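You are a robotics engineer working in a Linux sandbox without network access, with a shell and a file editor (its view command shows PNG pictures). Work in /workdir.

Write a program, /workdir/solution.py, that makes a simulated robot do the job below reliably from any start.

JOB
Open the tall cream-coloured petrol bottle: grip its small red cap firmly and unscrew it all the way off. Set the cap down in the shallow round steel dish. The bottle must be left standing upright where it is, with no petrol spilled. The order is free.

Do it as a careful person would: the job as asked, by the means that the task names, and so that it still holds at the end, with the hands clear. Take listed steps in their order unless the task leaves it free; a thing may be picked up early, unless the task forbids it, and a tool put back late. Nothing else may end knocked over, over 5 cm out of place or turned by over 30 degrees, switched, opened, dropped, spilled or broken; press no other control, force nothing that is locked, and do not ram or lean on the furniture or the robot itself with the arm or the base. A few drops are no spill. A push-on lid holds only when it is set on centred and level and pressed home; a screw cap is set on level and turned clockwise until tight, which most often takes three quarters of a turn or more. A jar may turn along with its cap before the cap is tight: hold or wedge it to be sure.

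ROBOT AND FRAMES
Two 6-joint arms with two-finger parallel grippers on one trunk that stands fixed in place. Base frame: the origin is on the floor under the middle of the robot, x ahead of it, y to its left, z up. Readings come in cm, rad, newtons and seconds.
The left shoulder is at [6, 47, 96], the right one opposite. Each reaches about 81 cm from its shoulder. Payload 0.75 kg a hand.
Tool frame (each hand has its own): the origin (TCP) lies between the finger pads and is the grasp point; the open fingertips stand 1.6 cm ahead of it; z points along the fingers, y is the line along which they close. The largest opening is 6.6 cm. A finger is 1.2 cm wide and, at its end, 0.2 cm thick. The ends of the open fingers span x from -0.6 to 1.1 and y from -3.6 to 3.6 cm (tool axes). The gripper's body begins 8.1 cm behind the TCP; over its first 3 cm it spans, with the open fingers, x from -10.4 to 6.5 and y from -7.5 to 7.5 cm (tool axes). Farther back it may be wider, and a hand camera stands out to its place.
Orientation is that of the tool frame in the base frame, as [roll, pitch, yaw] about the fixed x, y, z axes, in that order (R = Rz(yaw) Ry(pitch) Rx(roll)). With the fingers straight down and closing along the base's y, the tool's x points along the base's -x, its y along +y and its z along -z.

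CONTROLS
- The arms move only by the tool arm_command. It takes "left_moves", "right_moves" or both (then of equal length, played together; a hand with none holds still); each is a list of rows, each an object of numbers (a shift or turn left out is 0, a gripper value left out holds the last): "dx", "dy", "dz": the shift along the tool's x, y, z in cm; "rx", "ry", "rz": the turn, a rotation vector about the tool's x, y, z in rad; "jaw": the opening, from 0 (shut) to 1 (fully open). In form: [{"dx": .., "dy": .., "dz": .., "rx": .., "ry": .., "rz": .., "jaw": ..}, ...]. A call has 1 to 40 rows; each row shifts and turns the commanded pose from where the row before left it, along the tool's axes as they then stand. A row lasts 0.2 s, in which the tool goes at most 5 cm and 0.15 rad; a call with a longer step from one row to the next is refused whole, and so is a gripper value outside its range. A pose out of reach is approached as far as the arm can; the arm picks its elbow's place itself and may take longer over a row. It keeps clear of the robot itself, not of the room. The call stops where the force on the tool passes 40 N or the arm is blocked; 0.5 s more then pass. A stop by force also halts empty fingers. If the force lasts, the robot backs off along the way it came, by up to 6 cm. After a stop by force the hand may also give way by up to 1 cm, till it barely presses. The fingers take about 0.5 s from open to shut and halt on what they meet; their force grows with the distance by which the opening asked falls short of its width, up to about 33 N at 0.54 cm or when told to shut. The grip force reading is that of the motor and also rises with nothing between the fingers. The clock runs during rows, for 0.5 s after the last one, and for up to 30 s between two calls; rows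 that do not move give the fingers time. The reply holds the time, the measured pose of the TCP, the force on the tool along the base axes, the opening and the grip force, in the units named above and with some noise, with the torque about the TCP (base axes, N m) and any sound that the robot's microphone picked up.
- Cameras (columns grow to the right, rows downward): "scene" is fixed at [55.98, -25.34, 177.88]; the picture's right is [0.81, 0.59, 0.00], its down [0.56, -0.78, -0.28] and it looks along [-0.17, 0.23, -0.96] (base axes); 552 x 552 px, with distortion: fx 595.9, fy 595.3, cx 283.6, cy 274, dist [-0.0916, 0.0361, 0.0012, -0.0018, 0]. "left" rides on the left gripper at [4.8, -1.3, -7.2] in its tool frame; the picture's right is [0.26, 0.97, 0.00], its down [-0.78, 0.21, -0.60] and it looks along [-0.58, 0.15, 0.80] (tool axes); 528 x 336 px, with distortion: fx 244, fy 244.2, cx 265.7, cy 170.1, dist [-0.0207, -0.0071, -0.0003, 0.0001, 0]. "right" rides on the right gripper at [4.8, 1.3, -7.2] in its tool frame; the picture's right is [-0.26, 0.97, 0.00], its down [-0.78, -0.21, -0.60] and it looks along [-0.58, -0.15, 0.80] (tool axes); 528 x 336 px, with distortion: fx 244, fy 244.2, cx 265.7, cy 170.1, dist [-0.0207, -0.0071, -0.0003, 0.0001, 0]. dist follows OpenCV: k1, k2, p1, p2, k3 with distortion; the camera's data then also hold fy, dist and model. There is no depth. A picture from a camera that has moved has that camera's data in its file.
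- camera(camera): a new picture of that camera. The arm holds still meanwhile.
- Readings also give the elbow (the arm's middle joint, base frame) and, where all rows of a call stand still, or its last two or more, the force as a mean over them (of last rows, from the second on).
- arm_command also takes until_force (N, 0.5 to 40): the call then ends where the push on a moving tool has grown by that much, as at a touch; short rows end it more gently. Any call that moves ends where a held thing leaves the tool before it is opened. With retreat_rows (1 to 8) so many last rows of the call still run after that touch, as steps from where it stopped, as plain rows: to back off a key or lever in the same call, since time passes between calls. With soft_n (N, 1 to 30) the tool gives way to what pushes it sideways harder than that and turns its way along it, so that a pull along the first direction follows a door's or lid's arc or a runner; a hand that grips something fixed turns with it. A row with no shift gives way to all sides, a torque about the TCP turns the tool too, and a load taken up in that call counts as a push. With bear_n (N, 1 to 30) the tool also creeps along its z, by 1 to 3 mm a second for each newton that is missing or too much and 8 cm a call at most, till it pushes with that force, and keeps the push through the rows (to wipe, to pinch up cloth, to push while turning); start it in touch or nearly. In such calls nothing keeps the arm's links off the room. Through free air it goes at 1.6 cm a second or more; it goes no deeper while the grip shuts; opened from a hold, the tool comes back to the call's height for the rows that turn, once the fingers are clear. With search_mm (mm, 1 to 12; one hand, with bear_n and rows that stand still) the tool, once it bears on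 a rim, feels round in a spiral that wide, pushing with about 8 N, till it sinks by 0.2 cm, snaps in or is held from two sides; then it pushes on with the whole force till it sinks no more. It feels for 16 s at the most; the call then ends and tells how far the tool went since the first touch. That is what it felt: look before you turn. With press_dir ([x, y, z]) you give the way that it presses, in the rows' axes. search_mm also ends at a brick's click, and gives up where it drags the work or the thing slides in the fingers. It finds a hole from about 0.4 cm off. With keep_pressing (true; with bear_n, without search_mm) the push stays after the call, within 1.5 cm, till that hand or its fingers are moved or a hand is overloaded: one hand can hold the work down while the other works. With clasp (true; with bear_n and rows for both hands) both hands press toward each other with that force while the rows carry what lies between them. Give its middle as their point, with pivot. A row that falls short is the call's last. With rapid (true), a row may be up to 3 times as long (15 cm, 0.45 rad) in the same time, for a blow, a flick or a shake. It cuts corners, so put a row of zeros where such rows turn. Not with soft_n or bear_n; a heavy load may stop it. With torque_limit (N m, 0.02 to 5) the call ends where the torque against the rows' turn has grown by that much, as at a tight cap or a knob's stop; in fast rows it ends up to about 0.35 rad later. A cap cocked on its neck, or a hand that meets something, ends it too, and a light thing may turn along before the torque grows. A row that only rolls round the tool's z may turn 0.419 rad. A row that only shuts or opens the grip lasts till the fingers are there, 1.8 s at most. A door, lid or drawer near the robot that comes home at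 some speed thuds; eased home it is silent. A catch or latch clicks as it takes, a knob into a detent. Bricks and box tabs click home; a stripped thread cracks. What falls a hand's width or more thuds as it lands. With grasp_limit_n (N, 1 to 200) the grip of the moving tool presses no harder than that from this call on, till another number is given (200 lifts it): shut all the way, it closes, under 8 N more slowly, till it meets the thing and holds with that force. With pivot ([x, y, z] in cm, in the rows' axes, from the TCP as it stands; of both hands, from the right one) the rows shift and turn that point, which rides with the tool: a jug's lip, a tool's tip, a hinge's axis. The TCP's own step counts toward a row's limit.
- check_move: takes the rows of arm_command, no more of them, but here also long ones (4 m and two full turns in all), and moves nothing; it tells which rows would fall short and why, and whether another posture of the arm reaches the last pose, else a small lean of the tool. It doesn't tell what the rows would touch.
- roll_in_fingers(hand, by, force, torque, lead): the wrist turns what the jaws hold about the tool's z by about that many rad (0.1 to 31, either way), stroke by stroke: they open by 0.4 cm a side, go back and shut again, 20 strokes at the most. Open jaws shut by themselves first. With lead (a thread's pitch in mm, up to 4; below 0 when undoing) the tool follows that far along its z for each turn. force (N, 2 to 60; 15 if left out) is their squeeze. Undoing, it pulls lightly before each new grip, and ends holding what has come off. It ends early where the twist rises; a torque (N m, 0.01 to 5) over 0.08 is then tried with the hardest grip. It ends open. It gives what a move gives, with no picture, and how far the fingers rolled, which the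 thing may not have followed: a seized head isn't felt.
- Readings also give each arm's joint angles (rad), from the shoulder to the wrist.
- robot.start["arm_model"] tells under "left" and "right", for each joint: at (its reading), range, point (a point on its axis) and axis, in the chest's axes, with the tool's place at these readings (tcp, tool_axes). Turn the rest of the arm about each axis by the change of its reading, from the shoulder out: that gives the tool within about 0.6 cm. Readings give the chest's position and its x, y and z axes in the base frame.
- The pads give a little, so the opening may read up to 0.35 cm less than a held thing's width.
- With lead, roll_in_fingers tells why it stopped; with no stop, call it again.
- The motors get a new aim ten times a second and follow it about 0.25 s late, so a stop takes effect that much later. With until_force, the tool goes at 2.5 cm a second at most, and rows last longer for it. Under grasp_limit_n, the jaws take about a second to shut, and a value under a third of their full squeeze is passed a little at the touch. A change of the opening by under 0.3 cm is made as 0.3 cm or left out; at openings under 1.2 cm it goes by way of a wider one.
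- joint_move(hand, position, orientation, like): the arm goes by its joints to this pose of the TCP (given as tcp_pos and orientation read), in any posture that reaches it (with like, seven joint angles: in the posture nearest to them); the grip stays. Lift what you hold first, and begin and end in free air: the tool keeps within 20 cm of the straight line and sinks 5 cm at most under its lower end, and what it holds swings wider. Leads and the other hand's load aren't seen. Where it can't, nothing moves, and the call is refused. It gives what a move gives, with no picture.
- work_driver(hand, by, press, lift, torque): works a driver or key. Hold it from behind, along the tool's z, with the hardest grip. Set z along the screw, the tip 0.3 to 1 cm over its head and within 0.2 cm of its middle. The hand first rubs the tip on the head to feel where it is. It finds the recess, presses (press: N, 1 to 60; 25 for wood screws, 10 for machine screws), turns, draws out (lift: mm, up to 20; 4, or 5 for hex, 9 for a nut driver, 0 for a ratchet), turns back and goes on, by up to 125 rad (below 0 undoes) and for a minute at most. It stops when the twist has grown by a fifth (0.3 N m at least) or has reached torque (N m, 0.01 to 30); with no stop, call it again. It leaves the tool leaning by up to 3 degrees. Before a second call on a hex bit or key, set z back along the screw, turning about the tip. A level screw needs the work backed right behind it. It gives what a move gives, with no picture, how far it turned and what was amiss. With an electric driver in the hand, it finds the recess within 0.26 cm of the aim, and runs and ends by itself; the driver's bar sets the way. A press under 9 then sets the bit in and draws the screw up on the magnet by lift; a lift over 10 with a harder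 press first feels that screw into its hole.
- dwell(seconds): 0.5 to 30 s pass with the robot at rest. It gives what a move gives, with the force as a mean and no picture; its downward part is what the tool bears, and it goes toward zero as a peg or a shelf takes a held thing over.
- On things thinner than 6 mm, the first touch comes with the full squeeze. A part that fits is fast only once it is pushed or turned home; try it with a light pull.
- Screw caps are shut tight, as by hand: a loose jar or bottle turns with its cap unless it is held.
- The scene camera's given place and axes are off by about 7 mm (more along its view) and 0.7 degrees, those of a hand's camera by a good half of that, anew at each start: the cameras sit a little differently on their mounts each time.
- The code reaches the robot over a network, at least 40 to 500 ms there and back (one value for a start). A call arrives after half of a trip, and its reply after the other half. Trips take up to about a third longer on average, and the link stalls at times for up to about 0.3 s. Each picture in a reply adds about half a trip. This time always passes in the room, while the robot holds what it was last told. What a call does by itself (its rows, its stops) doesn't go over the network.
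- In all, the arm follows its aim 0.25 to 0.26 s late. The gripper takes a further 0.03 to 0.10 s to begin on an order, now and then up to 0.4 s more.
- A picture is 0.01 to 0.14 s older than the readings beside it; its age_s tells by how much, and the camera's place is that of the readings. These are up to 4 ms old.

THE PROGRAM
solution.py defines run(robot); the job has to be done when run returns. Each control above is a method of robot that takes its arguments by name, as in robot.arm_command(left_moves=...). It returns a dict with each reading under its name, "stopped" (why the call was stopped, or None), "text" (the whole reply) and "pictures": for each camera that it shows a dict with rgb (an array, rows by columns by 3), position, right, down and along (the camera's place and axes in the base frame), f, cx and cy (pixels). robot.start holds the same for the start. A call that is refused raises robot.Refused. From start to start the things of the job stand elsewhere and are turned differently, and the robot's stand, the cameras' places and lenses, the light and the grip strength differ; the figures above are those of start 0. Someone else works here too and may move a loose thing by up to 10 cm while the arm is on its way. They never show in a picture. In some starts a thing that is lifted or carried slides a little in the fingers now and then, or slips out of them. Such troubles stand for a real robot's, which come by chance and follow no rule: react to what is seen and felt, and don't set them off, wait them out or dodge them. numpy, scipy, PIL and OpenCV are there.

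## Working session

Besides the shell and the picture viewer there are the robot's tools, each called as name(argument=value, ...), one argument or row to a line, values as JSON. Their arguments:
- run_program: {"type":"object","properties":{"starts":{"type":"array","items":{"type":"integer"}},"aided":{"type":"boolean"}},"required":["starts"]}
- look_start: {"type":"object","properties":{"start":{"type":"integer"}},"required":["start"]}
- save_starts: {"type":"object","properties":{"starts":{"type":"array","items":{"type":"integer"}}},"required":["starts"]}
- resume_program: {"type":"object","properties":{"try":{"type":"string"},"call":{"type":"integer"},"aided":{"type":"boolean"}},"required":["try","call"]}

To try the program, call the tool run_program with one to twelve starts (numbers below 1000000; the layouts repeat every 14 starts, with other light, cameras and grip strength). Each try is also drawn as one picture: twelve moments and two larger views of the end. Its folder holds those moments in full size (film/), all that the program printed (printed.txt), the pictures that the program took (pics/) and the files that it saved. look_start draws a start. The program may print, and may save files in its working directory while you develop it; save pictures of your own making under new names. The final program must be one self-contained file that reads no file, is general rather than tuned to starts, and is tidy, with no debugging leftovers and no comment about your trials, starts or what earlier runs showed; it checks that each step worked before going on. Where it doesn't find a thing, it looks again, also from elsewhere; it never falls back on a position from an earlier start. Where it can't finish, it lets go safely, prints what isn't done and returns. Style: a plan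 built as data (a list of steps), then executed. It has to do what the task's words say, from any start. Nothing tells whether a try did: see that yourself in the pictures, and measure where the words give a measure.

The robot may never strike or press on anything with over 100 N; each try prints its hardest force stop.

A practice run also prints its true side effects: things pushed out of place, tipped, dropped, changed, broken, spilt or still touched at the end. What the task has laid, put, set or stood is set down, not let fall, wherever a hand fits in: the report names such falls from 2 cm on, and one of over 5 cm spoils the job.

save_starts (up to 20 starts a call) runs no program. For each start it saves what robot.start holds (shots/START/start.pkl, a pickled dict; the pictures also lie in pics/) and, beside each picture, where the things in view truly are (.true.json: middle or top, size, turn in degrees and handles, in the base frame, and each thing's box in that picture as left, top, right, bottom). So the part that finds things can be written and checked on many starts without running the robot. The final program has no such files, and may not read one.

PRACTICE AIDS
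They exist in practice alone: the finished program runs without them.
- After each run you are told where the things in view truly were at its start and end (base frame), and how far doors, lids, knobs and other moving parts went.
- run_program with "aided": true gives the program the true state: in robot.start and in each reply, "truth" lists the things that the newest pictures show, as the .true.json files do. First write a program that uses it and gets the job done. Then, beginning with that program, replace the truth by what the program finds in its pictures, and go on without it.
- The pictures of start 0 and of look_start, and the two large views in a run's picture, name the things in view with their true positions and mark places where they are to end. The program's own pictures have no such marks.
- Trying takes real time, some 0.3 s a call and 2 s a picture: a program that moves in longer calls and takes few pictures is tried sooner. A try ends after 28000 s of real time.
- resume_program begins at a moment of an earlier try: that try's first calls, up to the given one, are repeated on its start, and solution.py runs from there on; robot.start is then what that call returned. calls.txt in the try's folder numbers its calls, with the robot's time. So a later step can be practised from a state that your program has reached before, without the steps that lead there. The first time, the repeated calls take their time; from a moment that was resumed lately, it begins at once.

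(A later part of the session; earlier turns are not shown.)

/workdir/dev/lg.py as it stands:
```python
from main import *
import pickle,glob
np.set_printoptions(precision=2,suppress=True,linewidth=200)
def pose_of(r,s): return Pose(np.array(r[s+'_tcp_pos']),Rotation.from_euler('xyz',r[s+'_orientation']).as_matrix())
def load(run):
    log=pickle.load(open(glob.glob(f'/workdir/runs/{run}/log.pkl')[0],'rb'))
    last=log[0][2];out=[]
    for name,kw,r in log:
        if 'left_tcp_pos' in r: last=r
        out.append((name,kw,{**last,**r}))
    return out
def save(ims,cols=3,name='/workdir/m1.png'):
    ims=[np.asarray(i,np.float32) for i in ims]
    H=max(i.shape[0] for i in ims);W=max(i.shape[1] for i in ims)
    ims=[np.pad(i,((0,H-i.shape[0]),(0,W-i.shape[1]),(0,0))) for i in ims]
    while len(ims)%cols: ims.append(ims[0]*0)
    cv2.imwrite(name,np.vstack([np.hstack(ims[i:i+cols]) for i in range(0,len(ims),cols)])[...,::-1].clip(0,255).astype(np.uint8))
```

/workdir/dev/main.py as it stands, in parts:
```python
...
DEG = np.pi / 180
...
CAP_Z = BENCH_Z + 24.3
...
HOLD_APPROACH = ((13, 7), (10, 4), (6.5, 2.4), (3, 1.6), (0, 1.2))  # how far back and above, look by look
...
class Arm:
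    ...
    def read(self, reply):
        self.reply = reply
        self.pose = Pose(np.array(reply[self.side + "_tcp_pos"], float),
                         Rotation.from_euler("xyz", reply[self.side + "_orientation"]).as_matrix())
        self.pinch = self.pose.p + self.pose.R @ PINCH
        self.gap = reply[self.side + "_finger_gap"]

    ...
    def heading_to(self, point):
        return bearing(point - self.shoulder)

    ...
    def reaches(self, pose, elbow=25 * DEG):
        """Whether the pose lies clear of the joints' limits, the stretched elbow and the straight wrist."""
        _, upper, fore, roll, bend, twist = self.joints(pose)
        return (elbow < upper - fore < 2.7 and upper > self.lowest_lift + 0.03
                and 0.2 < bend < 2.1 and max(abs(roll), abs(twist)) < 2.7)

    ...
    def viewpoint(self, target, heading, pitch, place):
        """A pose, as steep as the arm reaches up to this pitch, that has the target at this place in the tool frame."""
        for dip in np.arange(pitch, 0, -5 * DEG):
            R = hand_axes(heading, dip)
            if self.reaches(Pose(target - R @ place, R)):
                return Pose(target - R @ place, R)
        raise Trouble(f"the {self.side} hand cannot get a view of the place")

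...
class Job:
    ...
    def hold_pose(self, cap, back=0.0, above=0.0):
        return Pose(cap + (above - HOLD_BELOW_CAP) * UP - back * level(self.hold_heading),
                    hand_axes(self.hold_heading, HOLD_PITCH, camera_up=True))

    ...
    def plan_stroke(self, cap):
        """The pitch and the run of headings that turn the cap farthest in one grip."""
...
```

run_program(
  starts=[42,43,58,45,46,47,48,49,50,51,52,53],
  aided=true,
)

```text
start 42: the program ran to its end; ended at 294 s after 159 calls; force stops 0; side effects: none; picture: runs/013_start42/film.png
truly, at the start (base frame, cm): petrol bottle middle [53.7, 0.6, 90.4], turned 119.0 degrees; lid middle [53.7, 0.6, 102.3], turned 119.0 degrees; screw dish middle [51.8, -16.5, 80.1], turned -106.0 degrees
truly, at the end (base frame, cm): petrol bottle middle [53.6, 0.6, 90.4], turned 119.0 degrees; lid middle [53.6, 0.6, 102.3], turned 119.0 degrees; screw dish middle [51.8, -16.5, 80.1], turned -106.0 degrees
truly, parts that move: toolbox hasp turns from 186 (shut) to 0 (open) degrees: -0 at the start, -0 to -0 on the way, -0 at the end
scenario 0 ('drop', ['lift_cap', 'move'], 3, 0.6)
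Could not unscrew the cap and lift it off: the right hand cannot get a view of the place.
Could not unscrew the cap and lift it off: the right hand cannot get a view of the place.
Could not unscrew the cap and lift it off: the right hand cannot get a view of the place.
Could not unscrew the cap and lift it off: the right hand cannot get a view of the place.
Could not unscrew the cap and lift it off: the right hand cannot get a view of the place.
Could not unscrew the cap and lift it off: the right hand cannot get a view of the place.
Could not unscrew the cap and lift it off: the right hand cannot get a view of the place.
Not done: the cap is not unscrewed; the cap is not in the dish.

start 43: the program ran to its end; ended at 304 s after 161 calls; force stops 0; side effects: none; picture: runs/013_start43/film.png
truly, at the start (base frame, cm): petrol bottle middle [44.2, -2.9, 90.4], turned -13.0 degrees; lid middle [44.2, -2.9, 102.3], turned -13.0 degrees; screw dish middle [40.9, -25.0, 80.1], turned 109.0 degrees
truly, at the end (base frame, cm): petrol bottle middle [44.6, -2.9, 90.4], turned -12.0 degrees; lid middle [44.6, -2.9, 102.3], turned -12.0 degrees; screw dish middle [40.9, -25.0, 80.1], turned 109.0 degrees
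scenario 1 ('drop', ['place_cap', 'travel'], 1, 0.3)
Could not unscrew the cap and lift it off: the right hand cannot get a view of the place.
Could not unscrew the cap and lift it off: the right hand cannot get a view of the place.
Could not unscrew the cap and lift it off: the right hand cannot get a view of the place.
Could not unscrew the cap and lift it off: the right hand cannot get a view of the place.
Could not unscrew the cap and lift it off: the right hand cannot get a view of the place.
Could not unscrew the cap and lift it off: the right hand cannot get a view of the place.
Could not unscrew the cap and lift it off: the right hand cannot get a view of the place.
Not done: the cap is not unscrewed; the cap is not in the dish.

start 58: the program ran to its end; ended at 239 s after 124 calls; force stops 0; side effects: none; picture: runs/013_start58/film.png
truly, at the start (base frame, cm): petrol bottle middle [36.0, 21.6, 90.4], turned 153.0 degrees; lid middle [36.0, 21.6, 102.3], turned 153.0 degrees; screw dish middle [51.2, -1.5, 80.1], turned 12.0 degrees
truly, at the end (base frame, cm): petrol bottle middle [36.0, 21.6, 90.4], turned 154.0 degrees; lid middle [51.8, -1.8, 80.2], turned 45.0 degrees; screw dish middle [51.2, -1.5, 80.1], turned 12.0 degrees
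scenario 2 ('drop', ['place_cap', 'travel'], 1, 0.1)
Could not set the cap down in the dish: the cap slipped out of the fingers.
Done: the bottle stands open and its cap lies in the dish.

start 45: the program ran to its end; ended at 262 s after 144 calls; force stops 0; side effects: none; picture: runs/013_start45/film.png
truly, at the start (base frame, cm): petrol bottle middle [41.4, 3.7, 90.4], turned -102.0 degrees; lid middle [41.4, 3.7, 102.3], turned -102.0 degrees; screw dish middle [39.2, -13.0, 80.1], turned 0.0 degrees
truly, at the end (base frame, cm): petrol bottle middle [41.4, 3.8, 90.4], turned -100.0 degrees; lid middle [41.4, 3.8, 102.3], turned -100.0 degrees; screw dish middle [39.2, -13.0, 80.1], turned 0.0 degrees
scenario 3 ('drop', ['put_down', 'travel'], 1, 0.0)
Could not unscrew the cap and lift it off: the right hand cannot get a view of the place.
Could not unscrew the cap and lift it off: the right hand cannot get a view of the place.
Could not unscrew the cap and lift it off: the right hand cannot get a view of the place.
Could not unscrew the cap and lift it off: the right hand cannot get a view of the place.
Could not unscrew the cap and lift it off: the right hand cannot get a view of the place.
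Could not unscrew the cap and lift it off: the right hand cannot get a view of the place.
Could not unscrew the cap and lift it off: the right hand cannot get a view of the place.
Not done: the cap is not unscrewed; the cap is not in the dish.

start 46: the program ran to its end; ended at 247 s after 142 calls; force stops 0; side effects: none; picture: runs/013_start46/film.png
truly, at the start (base frame, cm): petrol bottle middle [37.2, 8.0, 90.4], turned -85.0 degrees; lid middle [37.2, 8.0, 102.3], turned -85.0 degrees; screw dish middle [40.7, -13.2, 80.1], turned -158.0 degrees
truly, at the end (base frame, cm): petrol bottle middle [37.1, 8.1, 90.4], turned -83.0 degrees; lid middle [37.1, 8.1, 102.3], turned -83.0 degrees; screw dish middle [40.7, -13.2, 80.1], turned -158.0 degrees
scenario 4 ('drop', ['lift_cap', 'move'], 1, 0.0)
Could not unscrew the cap and lift it off: the right hand cannot get a view of the place.
Could not unscrew the cap and lift it off: the right hand cannot get a view of the place.
Could not unscrew the cap and lift it off: the right hand cannot get a view of the place.
Could not unscrew the cap and lift it off: the right hand cannot get a view of the place.
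Could not unscrew the cap and lift it off: the right hand cannot get a view of the place.
Could not unscrew the cap and lift it off: the right hand cannot get a view of the place.
Could not unscrew the cap and lift it off: the right hand cannot get a view of the place.
Not done: the cap is not unscrewed; the cap is not in the dish.

start 47: the program ran to its end; ended at 263 s after 150 calls; force stops 0; side effects: none; picture: runs/013_start47/film.png
truly, at the start (base frame, cm): petrol bottle middle [46.3, 12.5, 90.4], turned -28.0 degrees; lid middle [46.3, 12.5, 102.3], turned -28.0 degrees; screw dish middle [42.9, -13.4, 80.1], turned 122.0 degrees
truly, at the end (base frame, cm): petrol bottle middle [46.3, 12.5, 90.4], turned -27.0 degrees; lid middle [46.3, 12.5, 102.3], turned -27.0 degrees; screw dish middle [42.9, -13.4, 80.1], turned 122.0 degrees
truly, parts that move: toolbox hasp turns from 186 (shut) to 0 (open) degrees: -0 at the start, -0 to -0 on the way, -0 at the end
scenario 5 ('bottle', (8, 5))
Could not unscrew the cap and lift it off: the right hand cannot get a view of the place.
Could not unscrew the cap and lift it off: the right hand cannot get a view of the place.
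Could not unscrew the cap and lift it off: the right hand cannot get a view of the place.
Could not unscrew the cap and lift it off: the right hand cannot get a view of the place.
Could not unscrew the cap and lift it off: the right hand cannot get a view of the place.
Could not unscrew the cap and lift it off: the right hand cannot get a view of the place.
Could not unscrew the cap and lift it off: the right hand cannot get a view of the place.
Not done: the cap is not unscrewed; the cap is not in the dish.

start 48: the program ran to its end; ended at 272 s after 154 calls; force stops 0; side effects: none; picture: runs/013_start48/film.png
truly, at the start (base frame, cm): petrol bottle middle [45.1, 10.8, 90.4], turned -123.0 degrees; lid middle [45.1, 10.8, 102.3], turned -123.0 degrees; screw dish middle [40.5, -31.0, 80.1], turned -72.0 degrees
truly, at the end (base frame, cm): petrol bottle middle [45.1, 10.8, 90.4], turned -123.0 degrees; lid middle [45.1, 10.8, 102.3], turned -123.0 degrees; screw dish middle [40.5, -31.0, 80.1], turned -72.0 degrees
scenario 6 ('dish', (7, 7))
Could not unscrew the cap and lift it off: the right hand cannot get a view of the place.
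Could not unscrew the cap and lift it off: the right hand cannot get a view of the place.
Could not unscrew the cap and lift it off: the right hand cannot get a view of the place.
Could not unscrew the cap and lift it off: the right hand cannot get a view of the place.
Could not unscrew the cap and lift it off: the right hand cannot get a view of the place.
Could not unscrew the cap and lift it off: the right hand cannot get a view of the place.
Could not unscrew the cap and lift it off: the right hand cannot get a view of the place.
Not done: the cap is not unscrewed; the cap is not in the dish.

start 49: the program ran to its end; ended at 245 s after 143 calls; force stops 0; side effects: none; picture: runs/013_start49/film.png
truly, at the start (base frame, cm): petrol bottle middle [49.1, 9.7, 90.4], turned 137.0 degrees; lid middle [49.1, 9.7, 102.3], turned 137.0 degrees; screw dish middle [50.8, -24.5, 80.1], turned 105.0 degrees
truly, at the end (base frame, cm): petrol bottle middle [49.1, 9.7, 90.4], turned 137.0 degrees; lid middle [49.1, 9.7, 102.3], turned 137.0 degrees; screw dish middle [50.8, -24.5, 80.1], turned 105.0 degrees
scenario 7 ('bottle', (-9, 3))
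Could not hold the bottle: the left camera does not see the cap on the bottle.
Could not unscrew the cap and lift it off: the right hand cannot get a view of the place.
Could not unscrew the cap and lift it off: the right hand cannot get a view of the place.
Could not unscrew the cap and lift it off: the right hand cannot get a view of the place.
Could not unscrew the cap and lift it off: the right hand cannot get a view of the place.
Could not unscrew the cap and lift it off: the right hand cannot get a view of the place.
Could not unscrew the cap and lift it off: the right hand cannot get a view of the place.
Not done: the cap is not unscrewed; the cap is not in the dish.

start 50: the program ran to its end; ended at 300 s after 173 calls; force stops 0; side effects: none; picture: runs/013_start50/film.png
truly, at the start (base frame, cm): petrol bottle middle [51.2, -3.0, 90.4], turned -57.0 degrees; lid middle [51.2, -3.0, 102.3], turned -58.0 degrees; screw dish middle [49.7, -30.5, 80.1], turned 110.0 degrees
truly, at the end (base frame, cm): petrol bottle middle [51.4, -3.0, 90.4], turned -58.0 degrees; lid middle [51.4, -3.0, 102.3], turned -58.0 degrees; screw dish middle [49.7, -30.5, 80.1], turned 110.0 degrees
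scenario 8 ('put', (-10, 0))
Could not unscrew the cap and lift it off: the right hand cannot get a view of the place.
Could not unscrew the cap and lift it off: the right hand cannot get a view of the place.
Could not unscrew the cap and lift it off: the right hand cannot get a view of the place.
Could not unscrew the cap and lift it off: the right hand cannot get a view of the place.
Could not hold the bottle: the left hand does not get to its place.
Could not unscrew the cap and lift it off: the right hand cannot get a view of the place.
Could not hold the bottle: the left hand does not get to its place.
Not done: the cap is not unscrewed; the cap is not in the dish.

start 51: the program ran to its end; ended at 273 s after 157 calls; force stops 0; side effects: none; picture: runs/013_start51/film.png
truly, at the start (base frame, cm): petrol bottle middle [32.0, 18.2, 90.4], turned 102.0 degrees; lid middle [32.0, 18.2, 102.3], turned 102.0 degrees; screw dish middle [42.3, -14.8, 80.1], turned 121.0 degrees
truly, at the end (base frame, cm): petrol bottle middle [32.0, 18.2, 90.4], turned 102.0 degrees; lid middle [32.0, 18.2, 102.3], turned 102.0 degrees; screw dish middle [42.3, -14.8, 80.1], turned 121.0 degrees
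scenario 9 ('drop', ['place_cap', 'travel'], 1, 0.6)
Could not unscrew the cap and lift it off: the right hand cannot get a view of the place.
Could not unscrew the cap and lift it off: the right hand cannot get a view of the place.
Could not unscrew the cap and lift it off: the right hand cannot get a view of the place.
Could not unscrew the cap and lift it off: the right hand cannot get a view of the place.
Could not unscrew the cap and lift it off: the right hand cannot get a view of the place.
Could not unscrew the cap and lift it off: the right hand cannot get a view of the place.
Could not unscrew the cap and lift it off: the right hand cannot get a view of the place.
Not done: the cap is not unscrewed; the cap is not in the dish.

start 52: the program ran to its end; ended at 261 s after 154 calls; force stops 0; side effects: none; picture: runs/013_start52/film.png
truly, at the start (base frame, cm): petrol bottle middle [50.9, 9.5, 90.4], turned -54.0 degrees; lid middle [50.9, 9.5, 102.3], turned -54.0 degrees; screw dish middle [55.6, -16.1, 80.1], turned 36.0 degrees
truly, at the end (base frame, cm): petrol bottle middle [51.2, 9.5, 90.4], turned -53.0 degrees; lid middle [51.2, 9.5, 102.3], turned -53.0 degrees; screw dish middle [55.6, -16.1, 80.1], turned 36.0 degrees
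scenario 10 ('bottle', (0, -10))
Could not unscrew the cap and lift it off: the right hand cannot get a view of the place.
Could not unscrew the cap and lift it off: the right hand cannot get a view of the place.
Could not unscrew the cap and lift it off: the right hand cannot get a view of the place.
Could not unscrew the cap and lift it off: the right hand cannot get a view of the place.
Could not unscrew the cap and lift it off: the right hand cannot get a view of the place.
Could not unscrew the cap and lift it off: the right hand cannot get a view of the place.
Could not unscrew the cap and lift it off: the right hand cannot get a view of the place.
Not done: the cap is not unscrewed; the cap is not in the dish.

start 53: the program ran to its end; ended at 248 s after 115 calls; force stops 0; side effects: none; picture: runs/013_start53/film.png
truly, at the start (base frame, cm): petrol bottle middle [44.9, 15.4, 90.4], turned -80.0 degrees; lid middle [44.9, 15.4, 102.3], turned -80.0 degrees; screw dish middle [36.1, -11.5, 80.1], turned 7.0 degrees
truly, at the end (base frame, cm): petrol bottle middle [45.0, 15.5, 90.4], turned -80.0 degrees; lid middle [37.0, -10.7, 80.2], turned 58.0 degrees; screw dish middle [36.3, -11.5, 80.1], turned 14.0 degrees
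scenario 11 ('put', (6, 3))
Could not check the result: the cap is loose.
Done: the bottle stands open and its cap lies in the dish.
```

```bash
cd /workdir/dev && cat > t21.py <<'E'
from lg import *
L=load('010_start14')
class R: start=L[0][2]
j=Job(R);a=j.right
for off,p0 in ((0,35),(15,35),(20,30)):
  print(off,p0)
  for y in range(32,-16,-4):
    row=''
    for x in range(22,68,4):
        b=np.array([x,y,CAP_Z]);j.bottle=b
        try:
            P=a.viewpoint(b,a.heading_to(b)+off*DEG,p0*DEG,[0,0,12]);s='%2d'%round(np.degrees(np.arcsin(-P.R[2,2])))
        except Trouble: s='--'
        for j.hold_heading in np.arange(-90,-35,5)*DEG:
            if all(j.left.reaches(j.hold_pose(b,*stop),30*DEG) for stop in (HOLD_APPROACH[0],(0,0))): break
        else: j.hold_heading=None
        if j.hold_heading is None: s+='/ noL    '
        else:
            try: k=j.plan_stroke(b);s+='/%3d %2d %2d'%(round(j.hold_heading/DEG),round(k.pitch/DEG),round((k.last-k.first)/DEG))
            except Trouble: s+='/%3d  noR '%round(j.hold_heading/DEG)
        row+=s+' '
    print('%3d'%y,row)
E
python t21.py; grep -B22 "does not get to its place" /workdir/runs/013_start50/trace.txt | head -50 | cut -c1-170
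```

```text
0 35
 32 30/ noL     30/-80  noR  25/-90  noR  25/-90  noR  20/-90  noR  15/-90  noR  --/-90  noR  --/-90  noR  --/-90  noR  --/-90  noR  --/-85  noR  --/-80  noR  
 28 35/-90 15 16 35/-90 15 16 35/-90  noR  30/-90  noR  30/-90  noR  25/-90  noR  20/-90  noR  15/-90  noR  --/-90  noR  --/-90  noR  --/-90  noR  --/-80  noR  
 24 35/-90 25 48 35/-90 20 48 35/-90 20 32 35/-90  0 18 35/-90  noR  35/-90  noR  30/-90  noR  25/-90  noR  20/-90  noR  15/-90  noR  --/-90  noR  --/-85  noR  
 20 35/-90 30 68 35/-90 25 68 35/-90 25 64 35/-90 25 52 35/-90 20 44 35/-90  0 18 35/-90  noR  30/-90  noR  30/-90  noR  20/-90  noR  15/-90  noR  --/-80  noR  
 16 35/-90 35 68 35/-90 35 68 35/-90 35 68 35/-90 30 68 35/-90 25 68 35/-90 25 52 35/-90 20 40 35/-90 15 28 35/-90  noR  30/-90  noR  25/-90  noR  15/-80  noR  
 12 35/-90 35 68 35/-90 35 68 35/-90 35 68 35/-90 35 68 35/-90 35 68 35/-90 30 68 35/-90 25 64 35/-90 20 52 35/-90  0 18 35/-90  noR  30/-90  noR  25/-75  noR  
  8 35/-90 35 68 35/-90 35 68 35/-90 35 68 35/-90 35 68 35/-90 35 68 35/-90 35 68 35/-90 35 68 35/-90 25 68 35/-90 25 44 35/-90 20 20 35/-85  noR  30/-75  noR  
  4 35/-90 35 68 35/-90 35 68 35/-90 35 68 35/-90 35 68 35/-90 35 68 35/-90 35 68 35/-90 35 68 35/-90 35 68 35/-90 25 68 35/-90 25 48 35/-80 20 20 35/-65  noR  
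  0 35/-90 35 68 35/-90 35 68 35/-90 35 68 35/-90 35 68 35/-90 35 68 35/-90 35 68 35/-90 35 68 35/-90 35 68 35/-90 35 68 35/-85 25 60 35/-75 25 36 35/-60  0 18 
 -4 35/-90 35 30 35/-90 35 30 35/-90 35 68 35/-90 35 68 35/-90 35 68 35/-90 35 68 35/-90 35 68 35/-90 35 68 35/-90 35 64 35/-80 35 52 35/-65 25 36 35/ noL     
 -8 35/-90 35 30 35/-90 35 30 35/-90 35 30 35/-90 35 32 35/-90 35 68 35/-90 35 68 35/-90 35 68 35/-90 35 64 35/-85 35 58 35/-70 35 40 35/ noL     35/ noL     
-12 35/-90 35 68 35/-90 35 30 35/-90 35 30 35/-90 35 30 35/-90 35 30 35/-90 35 68 35/-90 35 64 35/-85 35 56 35/-70 35 40 35/ noL     35/ noL     35/ noL     
15 35
 32 30/ noL     25/-80  noR  25/-90  noR  20/-90  noR  15/-90  noR  10/-90  noR   5/-90  noR  --/-90  noR  --/-90  noR  --/-90  noR  --/-85  noR  --/-80  noR  
 28 35/-90 15 16 35/-90 15 16 30/-90  noR  30/-90  noR  25/-90  noR  25/-90  noR  20/-90  noR  10/-90  noR  --/-90  noR  --/-90  noR  --/-90  noR  --/-80  noR  
 24 35/-90 25 48 35/-90 20 48 35/-90 20 32 35/-90  0 18 35/-90  noR  30/-90  noR  25/-90  noR  20/-90  noR  15/-90  noR   5/-90  noR  --/-90  noR  --/-85  noR  
 20 35/-90 30 68 35/-90 25 68 35/-90 25 64 35/-90 25 52 35/-90 20 44 35/-90  0 18 35/-90  noR  30/-90  noR  25/-90  noR  20/-90  noR  10/-90  noR  --/-80  noR  
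 16 35/-90 35 68 35/-90 35 68 35/-90 35 68 35/-90 30 68 35/-90 25 68 35/-90 25 52 35/-90 20 40 35/-90 15 28 30/-90  noR  25/-90  noR  20/-90  noR  10/-80  noR  
 12 35/-90 35 68 35/-90 35 68 35/-90 35 68 35/-90 35 68 35/-90 35 68 35/-90 30 68 35/-90 25 64 35/-90 20 52 35/-90  0 18 30/-90  noR  25/-90  noR  20/-75  noR  
  8 35/-90 35 68 35/-90 35 68 35/-90 35 68 35/-90 35 68 35/-90 35 68 35/-90 35 68 35/-90 35 68 35/-90 25 68 35/-90 25 44 35/-90 20 20 35/-85  noR  25/-75  noR  
  4 35/-90 35 68 35/-90 35 68 35/-90 35 68 35/-90 35 68 35/-90 35 68 35/-90 35 68 35/-90 35 68 35/-90 35 68 35/-90 25 68 35/-90 25 48 35/-80 20 20 30/-65  noR  
  0 35/-90 35 68 35/-90 35 68 35/-90 35 68 35/-90 35 68 35/-90 35 68 35/-90 35 68 35/-90 35 68 35/-90 35 68 35/-90 35 68 35/-85 25 60 35/-75 25 36 35/-60  0 18 
 -4 35/-90 35 30 35/-90 35 30 35/-90 35 68 35/-90 35 68 35/-90 35 68 35/-90 35 68 35/-90 35 68 35/-90 35 68 35/-90 35 64 35/-80 35 52 35/-65 25 36 35/ noL     
 -8 35/-90 35 30 35/-90 35 30 35/-90 35 30 35/-90 35 32 35/-90 35 68 35/-90 35 68 35/-90 35 68 35/-90 35 64 35/-85 35 58 35/-70 35 40 35/ noL     35/ noL     
-12 35/-90 35 68 35/-90 35 30 35/-90 35 30 35/-90 35 30 35/-90 35 30 35/-90 35 68 35/-90 35 64 35/-85 35 56 35/-70 35 40 35/ noL     35/ noL     35/ noL     
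20 30
 32 25/ noL     25/-80  noR  20/-90  noR  20/-90  noR  15/-90  noR   5/-90  noR  --/-90  noR  --/-90  noR  --/-90  noR  --/-90  noR  --/-85  noR  --/-80  noR  
 28 30/-90 15 16 30/-90 15 16 30/-90  noR  25/-90  noR  25/-90  noR  20/-90  noR  15/-90  noR   5/-90  noR  --/-90  noR  --/-90  noR  --/-90  noR  --/-80  noR  
 24 30/-90 25 48 30/-90 20 48 30/-90 20 32 30/-90  0 18 30/-90  noR  30/-90  noR  25/-90  noR  20/-90  noR  10/-90  noR  --/-90  noR  --/-90  noR  --/-85  noR  
 20 30/-90 30 68 30/-90 25 68 30/-90 25 64 30/-90 25 52 30/-90 20 44 30/-90  0 18 30/-90  noR  25/-90  noR  20/-90  noR  15/-90  noR   5/-90  noR  --/-80  noR  
 16 30/-90 35 68 30/-90 35 68 30/-90 35 68 30/-90 30 68 30/-90 25 68 30/-90 25 52 30/-90 20 40 30/-90 15 28 30/-90  noR  25/-90  noR  15/-90  noR   5/-80  noR  
 12 30/-90 35 68 30/-90 35 68 30/-90 35 68 30/-90 35 68 30/-90 35 68 30/-90 30 68 30/-90 25 64 30/-90 20 52 30/-90  0 18 30/-90  noR  25/-90  noR  15/-75  noR  
  8 30/-90 35 68 30/-90 35 68 30/-90 35 68 30/-90 35 68 30/-90 35 68 30/-90 35 68 30/-90 35 68 30/-90 25 68 30/-90 25 44 30/-90 20 20 30/-85  noR  25/-75  noR  
  4 30/-90 35 68 30/-90 35 68 30/-90 35 68 30/-90 35 68 30/-90 35 68 30/-90 35 68 30/-90 35 68 30/-90 35 68 30/-90 25 68 30/-90 25 48 30/-80 20 20 30/-65  noR  
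  0 30/-90 35 68 30/-90 35 68 30/-90 35 68 30/-90 35 68 30/-90 35 68 30/-90 35 68 30/-90 35 68 30/-90 35 68 30/-90 35 68 30/-85 25 60 30/-75 25 36 30/-60  0 18 
 -4 30/-90 35 30 30/-90 35 30 30/-90 35 68 30/-90 35 68 30/-90 35 68 30/-90 35 68 30/-90 35 68 30/-90 35 68 30/-90 35 64 30/-80 35 52 30/-65 25 36 30/ noL     
 -8 30/-90 35 30 30/-90 35 30 30/-90 35 30 30/-90 35 32 30/-90 35 68 30/-90 35 68 30/-90 35 68 30/-90 35 64 30/-85 35 58 30/-70 35 40 30/ noL     30/ noL     
-12 30/-90 35 68 30/-90 35 30 30/-90 35 30 30/-90 35 30 30/-90 35 30 30/-90 35 68 30/-90 35 64 30/-85 35 56 30/-70 35 40 30/ noL     30/ noL     30/ noL     
      #107 t=187.1 l n=4 p=[52.85, 7.52, 103.13] F=18 gap=6.6 
      #108 pic left 
    find_cap_near ([ 52.82  -2.11 103.54], 1.24, [-0.    0.06  0.01], 5.85, 0.80)
      #109 t=190.1 l n=5 p=[52.96, 4.31, 101.22] F=20 gap=6.6 
      #110 pic left 
    find_cap_near ([ 52.81  -2.04 103.46], 1.22, [-0.03  0.06  0.01], 6.04, 0.87)
      #111 t=193.2 l n=5 p=[52.87, 0.93, 100.3] F=21 gap=6.6 
      #112 t=194.3 l n=2 p=[52.94, 0.93, 100.27] F=17 gap=6.6 
      #113 t=195.4 l n=2 p=[52.93, 0.83, 100.19] F=4 gap=6.6 
      #114 t=196.5 l n=2 p=[52.92, 0.79, 100.08] F=15 gap=6.6 
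      #115 pic left 
    find_cap_near ([ 52.76  -1.92 103.4 ], 1.20, [-0.03  0.07  0.01], 6.07, 0.86)
      #116 t=199.5 l n=6 p=[52.91, -1.96, 99.89] F=20 gap=6.6 
      #117 t=200.6 l n=2 p=[52.94, -1.98, 99.88] F=4 gap=6.6 
      #118 t=201.7 l n=2 p=[52.81, -2.04, 99.43] F=20 gap=6.6 
      #119 t=202.8 l n=2 p=[52.76, -2.0, 99.74] F=23 gap=6.6 
      #120 pic left 
    find_cap_near ([ 52.67  -1.9  103.34], 1.19, [-0.03  0.07  0.01], 5.61, 0.82)
      #121 t=205.8 l n=5 p=[52.77, -2.05, 98.71] F=14 gap=6.6 
      #122 t=206.9 l n=2 p=[52.73, -2.02, 98.51] F=11 gap=6.6 
      #123 t=208.0 l n=2 p=[52.69, -2.01, 98.39] F=18 gap=6.6 
      #124 t=209.1 l n=2 p=[52.59, -1.99, 98.26] F=25 gap=6.6 
TROUBLE Trouble('the left hand does not get to its place')
--
      #156 pic scene {'pet': ([51.4, -3.0, 90.4], -58.0, 0), 'lid': ([51.4, -3.0, 102.3], -58.0, 0)}
    find_dish ([ 51.75 -31.    79.4 ], 0.80)
    find_capped_bottle ([ 53.25  -3.25 102.3 ], 0.83)
STEP hold the bottle | cap on the bottle
      #157 t=272.3 l n=25 p=[53.3, 9.62, 104.74] F=17 gap=6.57 
      #158 pic left 
    find_cap_near ([ 52.79  -2.39 103.58], 1.26, [-0.01  0.05  0.02], 5.65, 0.72)
      #159 t=275.2 l n=4 p=[52.78, 7.33, 102.98] F=16 gap=6.57 
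      #160 pic left 
    find_cap_near ([ 52.87  -2.11 103.53], 1.23, [-0.01  0.06  0.01], 5.92, 0.83)
      #161 t=278.1 l n=5 p=[53.09, 4.13, 101.26] F=20 gap=6.57 
      #162 pic left 
    find_cap_near ([ 52.84  -2.06 103.49], 1.21, [-0.03  0.06  0.01], 6.16, 0.91)
      #163 t=280.9 l n=5 p=[53.05, 0.82, 100.25] F=22 gap=6.57 
      #164 t=281.9 l n=2 p=[53.1, 0.82, 100.24] F=11 gap=6.57 
      #165 t=283.0 l n=2 p=[52.96, 0.79, 99.68] F=23 gap=6.57 
      #166 t=284.1 l n=2 p=[52.87, 0.79, 100.84] F=21 gap=6.57 
      #167 pic left 
    find_cap_near ([ 52.76  -2.   103.4 ], 1.20, [-0.03  0.06  0.01], 6.01, 0.86)
      #168 t=287.2 l n=6 p=[53.03, -2.2, 99.81] F=22 gap=6.57 
      #169 t=288.4 l n=2 p=[52.98, -2.19, 99.48] F=15 gap=6.57 
      #170 t=289.4 l n=2 p=[52.84, -2.11, 99.22] F=26 gap=6.57 
TROUBLE Trouble('the left hand does not get to its place')
```

```bash
cd /workdir/runs && python - <<'E'
import re,glob,numpy as np
np.set_printoptions(precision=2,suppress=True)
for d in sorted(glob.glob('01[0-3]*')):
    T=open(d+'/trace.txt').read()
    outs=[]
    for blk in T.split('STEP ')[1:]:
        if not blk.startswith('hold'): continue
        caps=re.findall(r'find_cap_near \(\[(.*?)\]',blk);ps=re.findall(r' l n=\d+ p=\[(.*?)\].*?gap=([\d.]+)',blk)
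        if not caps: continue
        c=np.array(caps[-1].split(),float);p=np.array(ps[-1][0].split(','),float)
        m=p-c+[0,0,4.1]
        outs.append(f'{np.hypot(*m[:2]):.1f},{m[2]:+.1f} g{float(ps[-1][1]):.1f} n{len(ps)}')
    print(d,' | '.join(outs))
E
```

```text
010_start1 0.1,+0.1 g4.9 n11
010_start10 0.0,-0.1 g5.1 n10
010_start11 0.1,+0.1 g4.8 n9
010_start12 0.1,+0.0 g4.9 n9
010_start13 0.0,+0.2 g4.5 n10
010_start14 2.2,-0.3 g4.5 n7 | 3.1,+1.1 g0.0 n7 | 3.0,+1.1 g0.0 n7 | 3.0,+1.0 g0.0 n7 | 3.0,+1.1 g0.0 n7 | 2.8,+1.0 g0.0 n7 | 57.6,+14.2 g6.5 n11
010_start3 0.1,-0.1 g4.6 n9
010_start4 0.1,+0.1 g4.6 n10
010_start6 0.1,+0.1 g4.9 n11
010_start7 0.1,-0.0 g5.3 n9
010_start8 0.0,+0.0 g4.9 n9
010_start9 0.1,+0.1 g4.7 n12
011_start14 0.1,+0.1 g4.8 n10
011_start15 0.1,+0.1 g4.9 n11
011_start16 0.1,+0.1 g4.8 n10
011_start17 0.0,+0.1 g4.8 n13
011_start18 0.0,+0.1 g4.6 n9
011_start19 0.0,-0.1 g4.9 n10
011_start20 0.0,+0.1 g4.8 n10
011_start21 0.1,+0.0 g5.2 n10
011_start22 0.0,-0.0 g4.9 n11
011_start23 0.0,+0.0 g4.9 n10
011_start24 0.2,-0.4 g5.2 n19
011_start44 0.0,+0.0 g4.9 n10
012_start25 0.1,-0.0 g4.9 n10 | 0.1,+0.0 g4.9 n9
012_start26 0.1,-0.0 g4.9 n9
012_start27 0.0,-0.0 g4.7 n10
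012_start28 0.0,+0.0 g5.0 n9
012_start29 0.1,-0.7 g5.2 n16
012_start30 0.0,+0.1 g4.8 n10
012_start31 0.1,-0.0 g4.8 n11
012_start32 0.1,+0.1 g4.6 n10
012_start33 0.1,+0.1 g4.9 n10
012_start34 0.1,+0.1 g4.8 n9
012_start35 0.2,+0.1 g5.2 n11
012_start36 0.1,+0.1 g4.8 n9
013_start42 0.1,-0.3 g5.1 n14 | 0.1,-0.0 g4.9 n8 | 0.1,+0.0 g4.8 n9 | 0.1,+0.0 g4.9 n9 | 0.1,-0.1 g4.9 n15 | 0.0,-0.6 g5.4 n15 | 0.1,-0.8 g5.5 n15
013_start43 0.1,+0.1 g4.8 n11 | 0.1,+0.1 g4.9 n10 | 0.1,+0.0 g4.9 n11 | 0.1,+0.1 g4.7 n14 | 0.1,+0.0 g4.9 n14 | 0.1,+0.0 g4.9 n14 | 0.1,+0.0 g4.8 n13
013_start45 0.1,+0.1 g4.7 n10 | 0.1,+0.0 g4.8 n10 | 0.0,-0.0 g4.8 n10 | 0.1,+0.0 g4.7 n10 | 0.1,-0.0 g4.7 n10 | 0.1,+0.1 g4.6 n10 | 0.0,+0.0 g4.7 n10
013_start46 0.1,+0.0 g4.7 n10 | 0.1,+0.1 g4.6 n9 | 0.1,+0.1 g4.7 n9 | 0.1,+0.1 g4.7 n9 | 0.1,+0.1 g4.7 n10 | 0.1,+0.1 g4.7 n11 | 0.2,+0.1 g4.6 n10
013_start47 0.0,+0.1 g4.9 n11 | 0.1,+0.0 g4.9 n9 | 0.0,+0.1 g4.9 n10 | 0.0,+0.0 g4.9 n9 | 0.1,+0.1 g4.9 n11 | 0.1,-0.1 g5.0 n12 | 0.1,+0.1 g4.9 n13
013_start48 0.0,+0.0 g4.9 n10 | 0.1,+0.1 g4.9 n9 | 0.1,-0.0 g5.0 n11 | 0.1,-0.0 g5.0 n14 | 0.1,+0.1 g4.9 n12 | 0.1,+0.1 g4.8 n12 | 0.1,+0.0 g4.9 n12
013_start49 0.1,+0.0 g5.2 n11 | 0.1,+0.0 g5.3 n12 | 0.1,+0.1 g5.1 n11 | 0.1,+0.1 g5.2 n12 | 0.0,-0.2 g5.4 n14 | 0.1,+0.0 g5.2 n12
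013_start50 0.1,-0.1 g5.0 n10 | 0.2,-0.5 g5.3 n19 | 0.1,-0.1 g5.0 n17 | 0.1,-0.7 g5.5 n14 | 0.1,-1.0 g6.6 n15 | 0.2,-0.2 g5.1 n18 | 53.3,+16.5 g6.6 n13
013_start51 0.2,+0.1 g4.6 n9 | 0.1,+0.0 g4.7 n11 | 0.1,-0.0 g4.7 n12 | 0.0,+0.1 g4.8 n14 | 0.1,+0.1 g4.7 n11 | 0.2,+0.0 g4.8 n12 | 0.0,+0.1 g4.9 n15
013_start52 0.0,-0.0 g4.9 n10 | 0.1,-0.0 g4.9 n9 | 0.1,+0.1 g4.8 n9 | 0.1,+0.1 g4.8 n10 | 0.1,+0.1 g4.9 n13 | 0.1,+0.1 g4.8 n13 | 0.1,+0.1 g4.8 n15
013_start53 0.1,+0.1 g4.9 n9
013_start58 0.0,+0.1 g4.9 n10
```

```bash
cd /workdir/runs && for s in 50 42 47; do echo == $s; grep -E " l n=2[0-9] " 013_start$s/trace.txt | cut -c1-100; done; sed -n '/STEP hold/,/STEP find/p' 013_start50/trace.txt | head -75 | grep -v pic | cut -c1-120
```

```text
== 50
      #5 t=10.2 l n=25 p=[53.06, 9.91, 104.91] F=13 gap=6.6 
      #23 t=41.7 l n=25 p=[30.27, 46.62, 115.73] F=14 gap=6.6 
      #25 t=47.8 l n=25 p=[53.04, 9.9, 104.85] F=16 gap=6.6 
      #52 t=89.7 l n=25 p=[30.36, 47.04, 115.72] F=11 gap=6.6 
      #54 t=95.8 l n=25 p=[53.15, 9.87, 104.98] F=18 gap=6.6 
      #79 t=136.2 l n=25 p=[30.57, 46.67, 115.83] F=14 gap=6.55 
      #81 t=142.3 l n=25 p=[53.21, 9.69, 104.88] F=18 gap=6.55 
      #103 t=178.2 l n=25 p=[30.46, 46.91, 115.7] F=13 gap=6.6 
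      #105 t=184.3 l n=25 p=[53.3, 9.79, 104.85] F=18 gap=6.6 
      #127 t=219.6 l n=25 p=[30.55, 46.41, 115.77] F=14 gap=6.6 
      #129 t=225.6 l n=25 p=[53.34, 9.49, 104.59] F=18 gap=6.6 
      #155 t=266.2 l n=25 p=[30.55, 46.48, 115.84] F=14 gap=6.57 
      #157 t=272.3 l n=25 p=[53.3, 9.62, 104.74] F=17 gap=6.57 
      #173 t=300.0 l n=25 p=[30.52, 46.49, 115.81] F=13 gap=6.57 
== 42
      #6 t=14.7 l n=24 p=[54.45, 14.51, 105.23] F=17 gap=6.61 
      #28 t=52.0 l n=25 p=[30.17, 47.1, 115.92] F=15 gap=6.61 
      #30 t=57.9 l n=24 p=[54.4, 14.51, 105.18] F=20 gap=6.61 
      #46 t=89.3 l n=25 p=[30.37, 47.11, 115.66] F=14 gap=6.57 
      #48 t=95.3 l n=24 p=[54.39, 14.27, 105.09] F=19 gap=6.57 
      #65 t=126.5 l n=25 p=[30.34, 47.03, 115.39] F=13 gap=6.61 
      #67 t=132.5 l n=24 p=[54.43, 14.22, 105.16] F=17 gap=6.61 
      #84 t=163.7 l n=25 p=[30.51, 46.69, 115.47] F=14 gap=6.57 
      #86 t=169.6 l n=24 p=[54.4, 14.3, 105.25] F=19 gap=6.57 
      #109 t=207.2 l n=25 p=[30.58, 46.77, 115.67] F=14 gap=6.61 
      #111 t=213.1 l n=24 p=[54.56, 14.09, 105.09] F=19 gap=6.61 
      #134 t=250.4 l n=25 p=[30.62, 46.66, 115.45] F=13 gap=6.57 
      #136 t=256.3 l n=24 p=[54.61, 13.93, 105.28] F=13 gap=6.57 
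      #159 t=293.6 l n=25 p=[30.5, 46.66, 115.5] F=14 gap=6.61 
== 47
      #6 t=14.2 l n=22 p=[54.28, 30.88, 105.23] F=19 gap=6.61 
      #26 t=46.7 l n=23 p=[30.23, 47.02, 115.2] F=9 gap=6.58 
      #28 t=52.2 l n=23 p=[46.46, 26.15, 105.79] F=6 gap=6.58 
      #45 t=80.8 l n=23 p=[30.37, 47.16, 115.26] F=6 gap=6.58 
      #47 t=86.3 l n=23 p=[46.62, 26.18, 105.87] F=6 gap=6.58 
      #65 t=117.1 l n=23 p=[30.26, 47.03, 115.33] F=8 gap=6.55 
      #67 t=122.6 l n=23 p=[46.4, 26.03, 105.87] F=7 gap=6.55 
      #84 t=151.0 l n=23 p=[30.41, 46.92, 115.26] F=10 gap=6.61 
      #86 t=156.6 l n=23 p=[46.59, 25.92, 105.89] F=5 gap=6.61 
      #105 t=187.2 l n=23 p=[30.26, 46.88, 115.27] F=10 gap=6.61 
      #107 t=192.8 l n=23 p=[46.46, 26.07, 105.92] F=5 gap=6.61 
      #127 t=224.0 l n=23 p=[30.32, 46.94, 115.28] F=10 gap=6.58 
      #129 t=229.5 l n=23 p=[46.36, 25.85, 105.86] F=7 gap=6.58 
      #150 t=262.5 l n=23 p=[30.31, 46.8, 115.38] F=10 gap=6.58 
STEP hold the bottle | cap on the bottle
      #5 t=10.2 l n=25 p=[53.06, 9.91, 104.91] F=13 gap=6.6 
    find_cap_near ([ 52.66  -2.48 103.58], 1.27, [-0.01  0.05  0.02], 5.47, 0.75)
      #7 t=13.2 l n=4 p=[52.65, 7.5, 103.1] F=18 gap=6.6 
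    find_cap_near ([ 52.72  -2.15 103.54], 1.22, [-0.01  0.06  0.01], 5.94, 0.80)
      #9 t=16.4 l n=5 p=[52.72, 4.63, 101.38] F=20 gap=6.6 
    find_cap_near ([ 52.73  -2.07 103.46], 1.21, [-0.03  0.06  0.01], 6.05, 0.91)
      #11 t=19.2 l n=5 p=[52.56, 1.27, 100.4] F=21 gap=6.6 
      #12 t=20.3 l n=2 p=[52.86, 0.96, 101.05] F=22 gap=6.6 
    find_cap_near ([ 52.58  -2.02 103.42], 1.21, [-0.03  0.06  0.01], 5.93, 0.83)
      #14 t=23.0 l n=4 p=[52.55, -1.86, 100.04] F=22 gap=6.6 
      #15 t=24.1 l n=2 p=[52.62, -2.09, 100.38] F=21 gap=6.6 
      #16 t=25.2 l n=2 p=[52.63, -2.1, 100.48] F=8 gap=6.6 
    find_cap_near ([ 52.51  -1.99 103.31], 1.19, [-0.03  0.06  0.01], 5.51, 0.78)
      #18 t=28.2 l n=3 p=[52.51, -2.07, 99.09] F=4 gap=6.6 
      #19 t=29.7 l n=3 p=[52.46, -2.09, 99.13] F=4 gap=5.04 
STEP unscrew the cap and lift it off | cap on the bottle
TROUBLE Trouble('the right hand cannot get a view of the place')
STEP clear the view | cap on the bottle
      #20 t=31.2 l n=3 p=[52.46, -2.09, 99.09] F=5 gap=6.6 
      #21 t=33.3 l n=7 p=[52.61, -2.19, 99.09] F=8 gap=6.6 
      #22 t=36.0 l n=10 p=[52.73, 7.5, 100.91] F=21 gap=6.6 
      #23 t=41.7 l n=25 p=[30.27, 46.62, 115.73] F=14 gap=6.6 
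STEP find the bottle, the cap and the dish | cap on the bottle
STEP hold the bottle | cap on the bottle
      #25 t=47.8 l n=25 p=[53.04, 9.9, 104.85] F=16 gap=6.6 
    find_cap_near ([ 52.71  -2.35 103.6 ], 1.26, [-0.01  0.05  0.02], 5.54, 0.74)
      #27 t=50.8 l n=4 p=[52.79, 7.87, 103.12] F=18 gap=6.6 
    find_cap_near ([ 52.78  -2.14 103.58], 1.23, [-0.01  0.06  0.01], 5.87, 0.84)
      #29 t=53.9 l n=5 p=[52.7, 4.46, 101.47] F=19 gap=6.6 
    find_cap_near ([ 52.73  -2.07 103.49], 1.22, [-0.03  0.05  0.01], 5.98, 0.87)
      #31 t=57.0 l n=5 p=[52.78, 1.09, 100.44] F=21 gap=6.6 
      #32 t=58.1 l n=2 p=[52.76, 0.91, 100.38] F=15 gap=6.6 
      #33 t=59.2 l n=2 p=[52.86, 0.87, 100.54] F=14 gap=6.6 
      #34 t=60.4 l n=2 p=[52.8, 0.84, 100.35] F=17 gap=6.6 
      #35 t=61.5 l n=2 p=[52.71, 0.87, 100.46] F=24 gap=6.6 
    find_cap_near ([ 52.65  -1.96 103.4 ], 1.20, [-0.03  0.07  0.01], 6.06, 0.89)
      #37 t=64.3 l n=5 p=[52.75, -1.98, 99.89] F=22 gap=6.6 
      #38 t=65.4 l n=2 p=[52.8, -2.01, 99.86] F=5 gap=6.6 
      #39 t=66.5 l n=2 p=[52.82, -2.01, 99.76] F=19 gap=6.6 
      #40 t=67.6 l n=2 p=[52.65, -2.07, 99.56] F=26 gap=6.6 
      #41 t=68.7 l n=2 p=[52.56, -2.05, 100.35] F=18 gap=6.6 
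    find_cap_near ([ 52.52  -1.99 103.31], 1.19, [-0.04  0.06  0.01], 5.37, 0.76)
      #43 t=72.0 l n=6 p=[52.56, -2.06, 98.65] F=15 gap=6.6 
      #44 t=73.1 l n=2 p=[52.57, -2.05, 98.66] F=1 gap=6.6 
      #45 t=74.2 l n=2 p=[52.56, -2.05, 98.6] F=15 gap=6.6 
      #46 t=75.3 l n=2 p=[52.55, -2.07, 98.47] F=21 gap=6.6 
      #47 t=76.4 l n=2 p=[52.54, -1.95, 98.69] F=26 gap=6.6 
      #48 t=77.9 l n=3 p=[52.38, -1.93, 98.73] F=1 gap=5.34 
STEP unscrew the cap and lift it off | cap on the bottle
TROUBLE Trouble('the right hand cannot get a view of the place')
STEP clear the view | cap on the bottle
      #49 t=79.2 l n=3 p=[52.44, -1.88, 98.7] F=14 gap=6.6 
      #50 t=81.3 l n=7 p=[52.54, -1.95, 100.63] F=9 gap=6.6 
      #51 t=84.0 l n=10 p=[52.84, 7.72, 103.21] F=20 gap=6.6 
      #52 t=89.7 l n=25 p=[30.36, 47.04, 115.72] F=11 gap=6.6 
STEP find the bottle, the cap and the dish | cap on the bottle
STEP hold the bottle | cap on the bottle
      #54 t=95.8 l n=25 p=[53.15, 9.87, 104.98] F=18 gap=6.6 
    find_cap_near ([ 52.73  -2.47 103.58], 1.27, [-0.01  0.05  0.01], 5.55, 0.72)
      #56 t=99.1 l n=4 p=[52.71, 7.55, 103.07] F=18 gap=6.6 
    find_cap_near ([ 52.79  -2.23 103.51], 1.23, [-0.02  0.06  0.01], 5.84, 0.90)
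      #58 t=102.3 l n=5 p=[52.93, 4.26, 101.3] F=19 gap=6.6 
```

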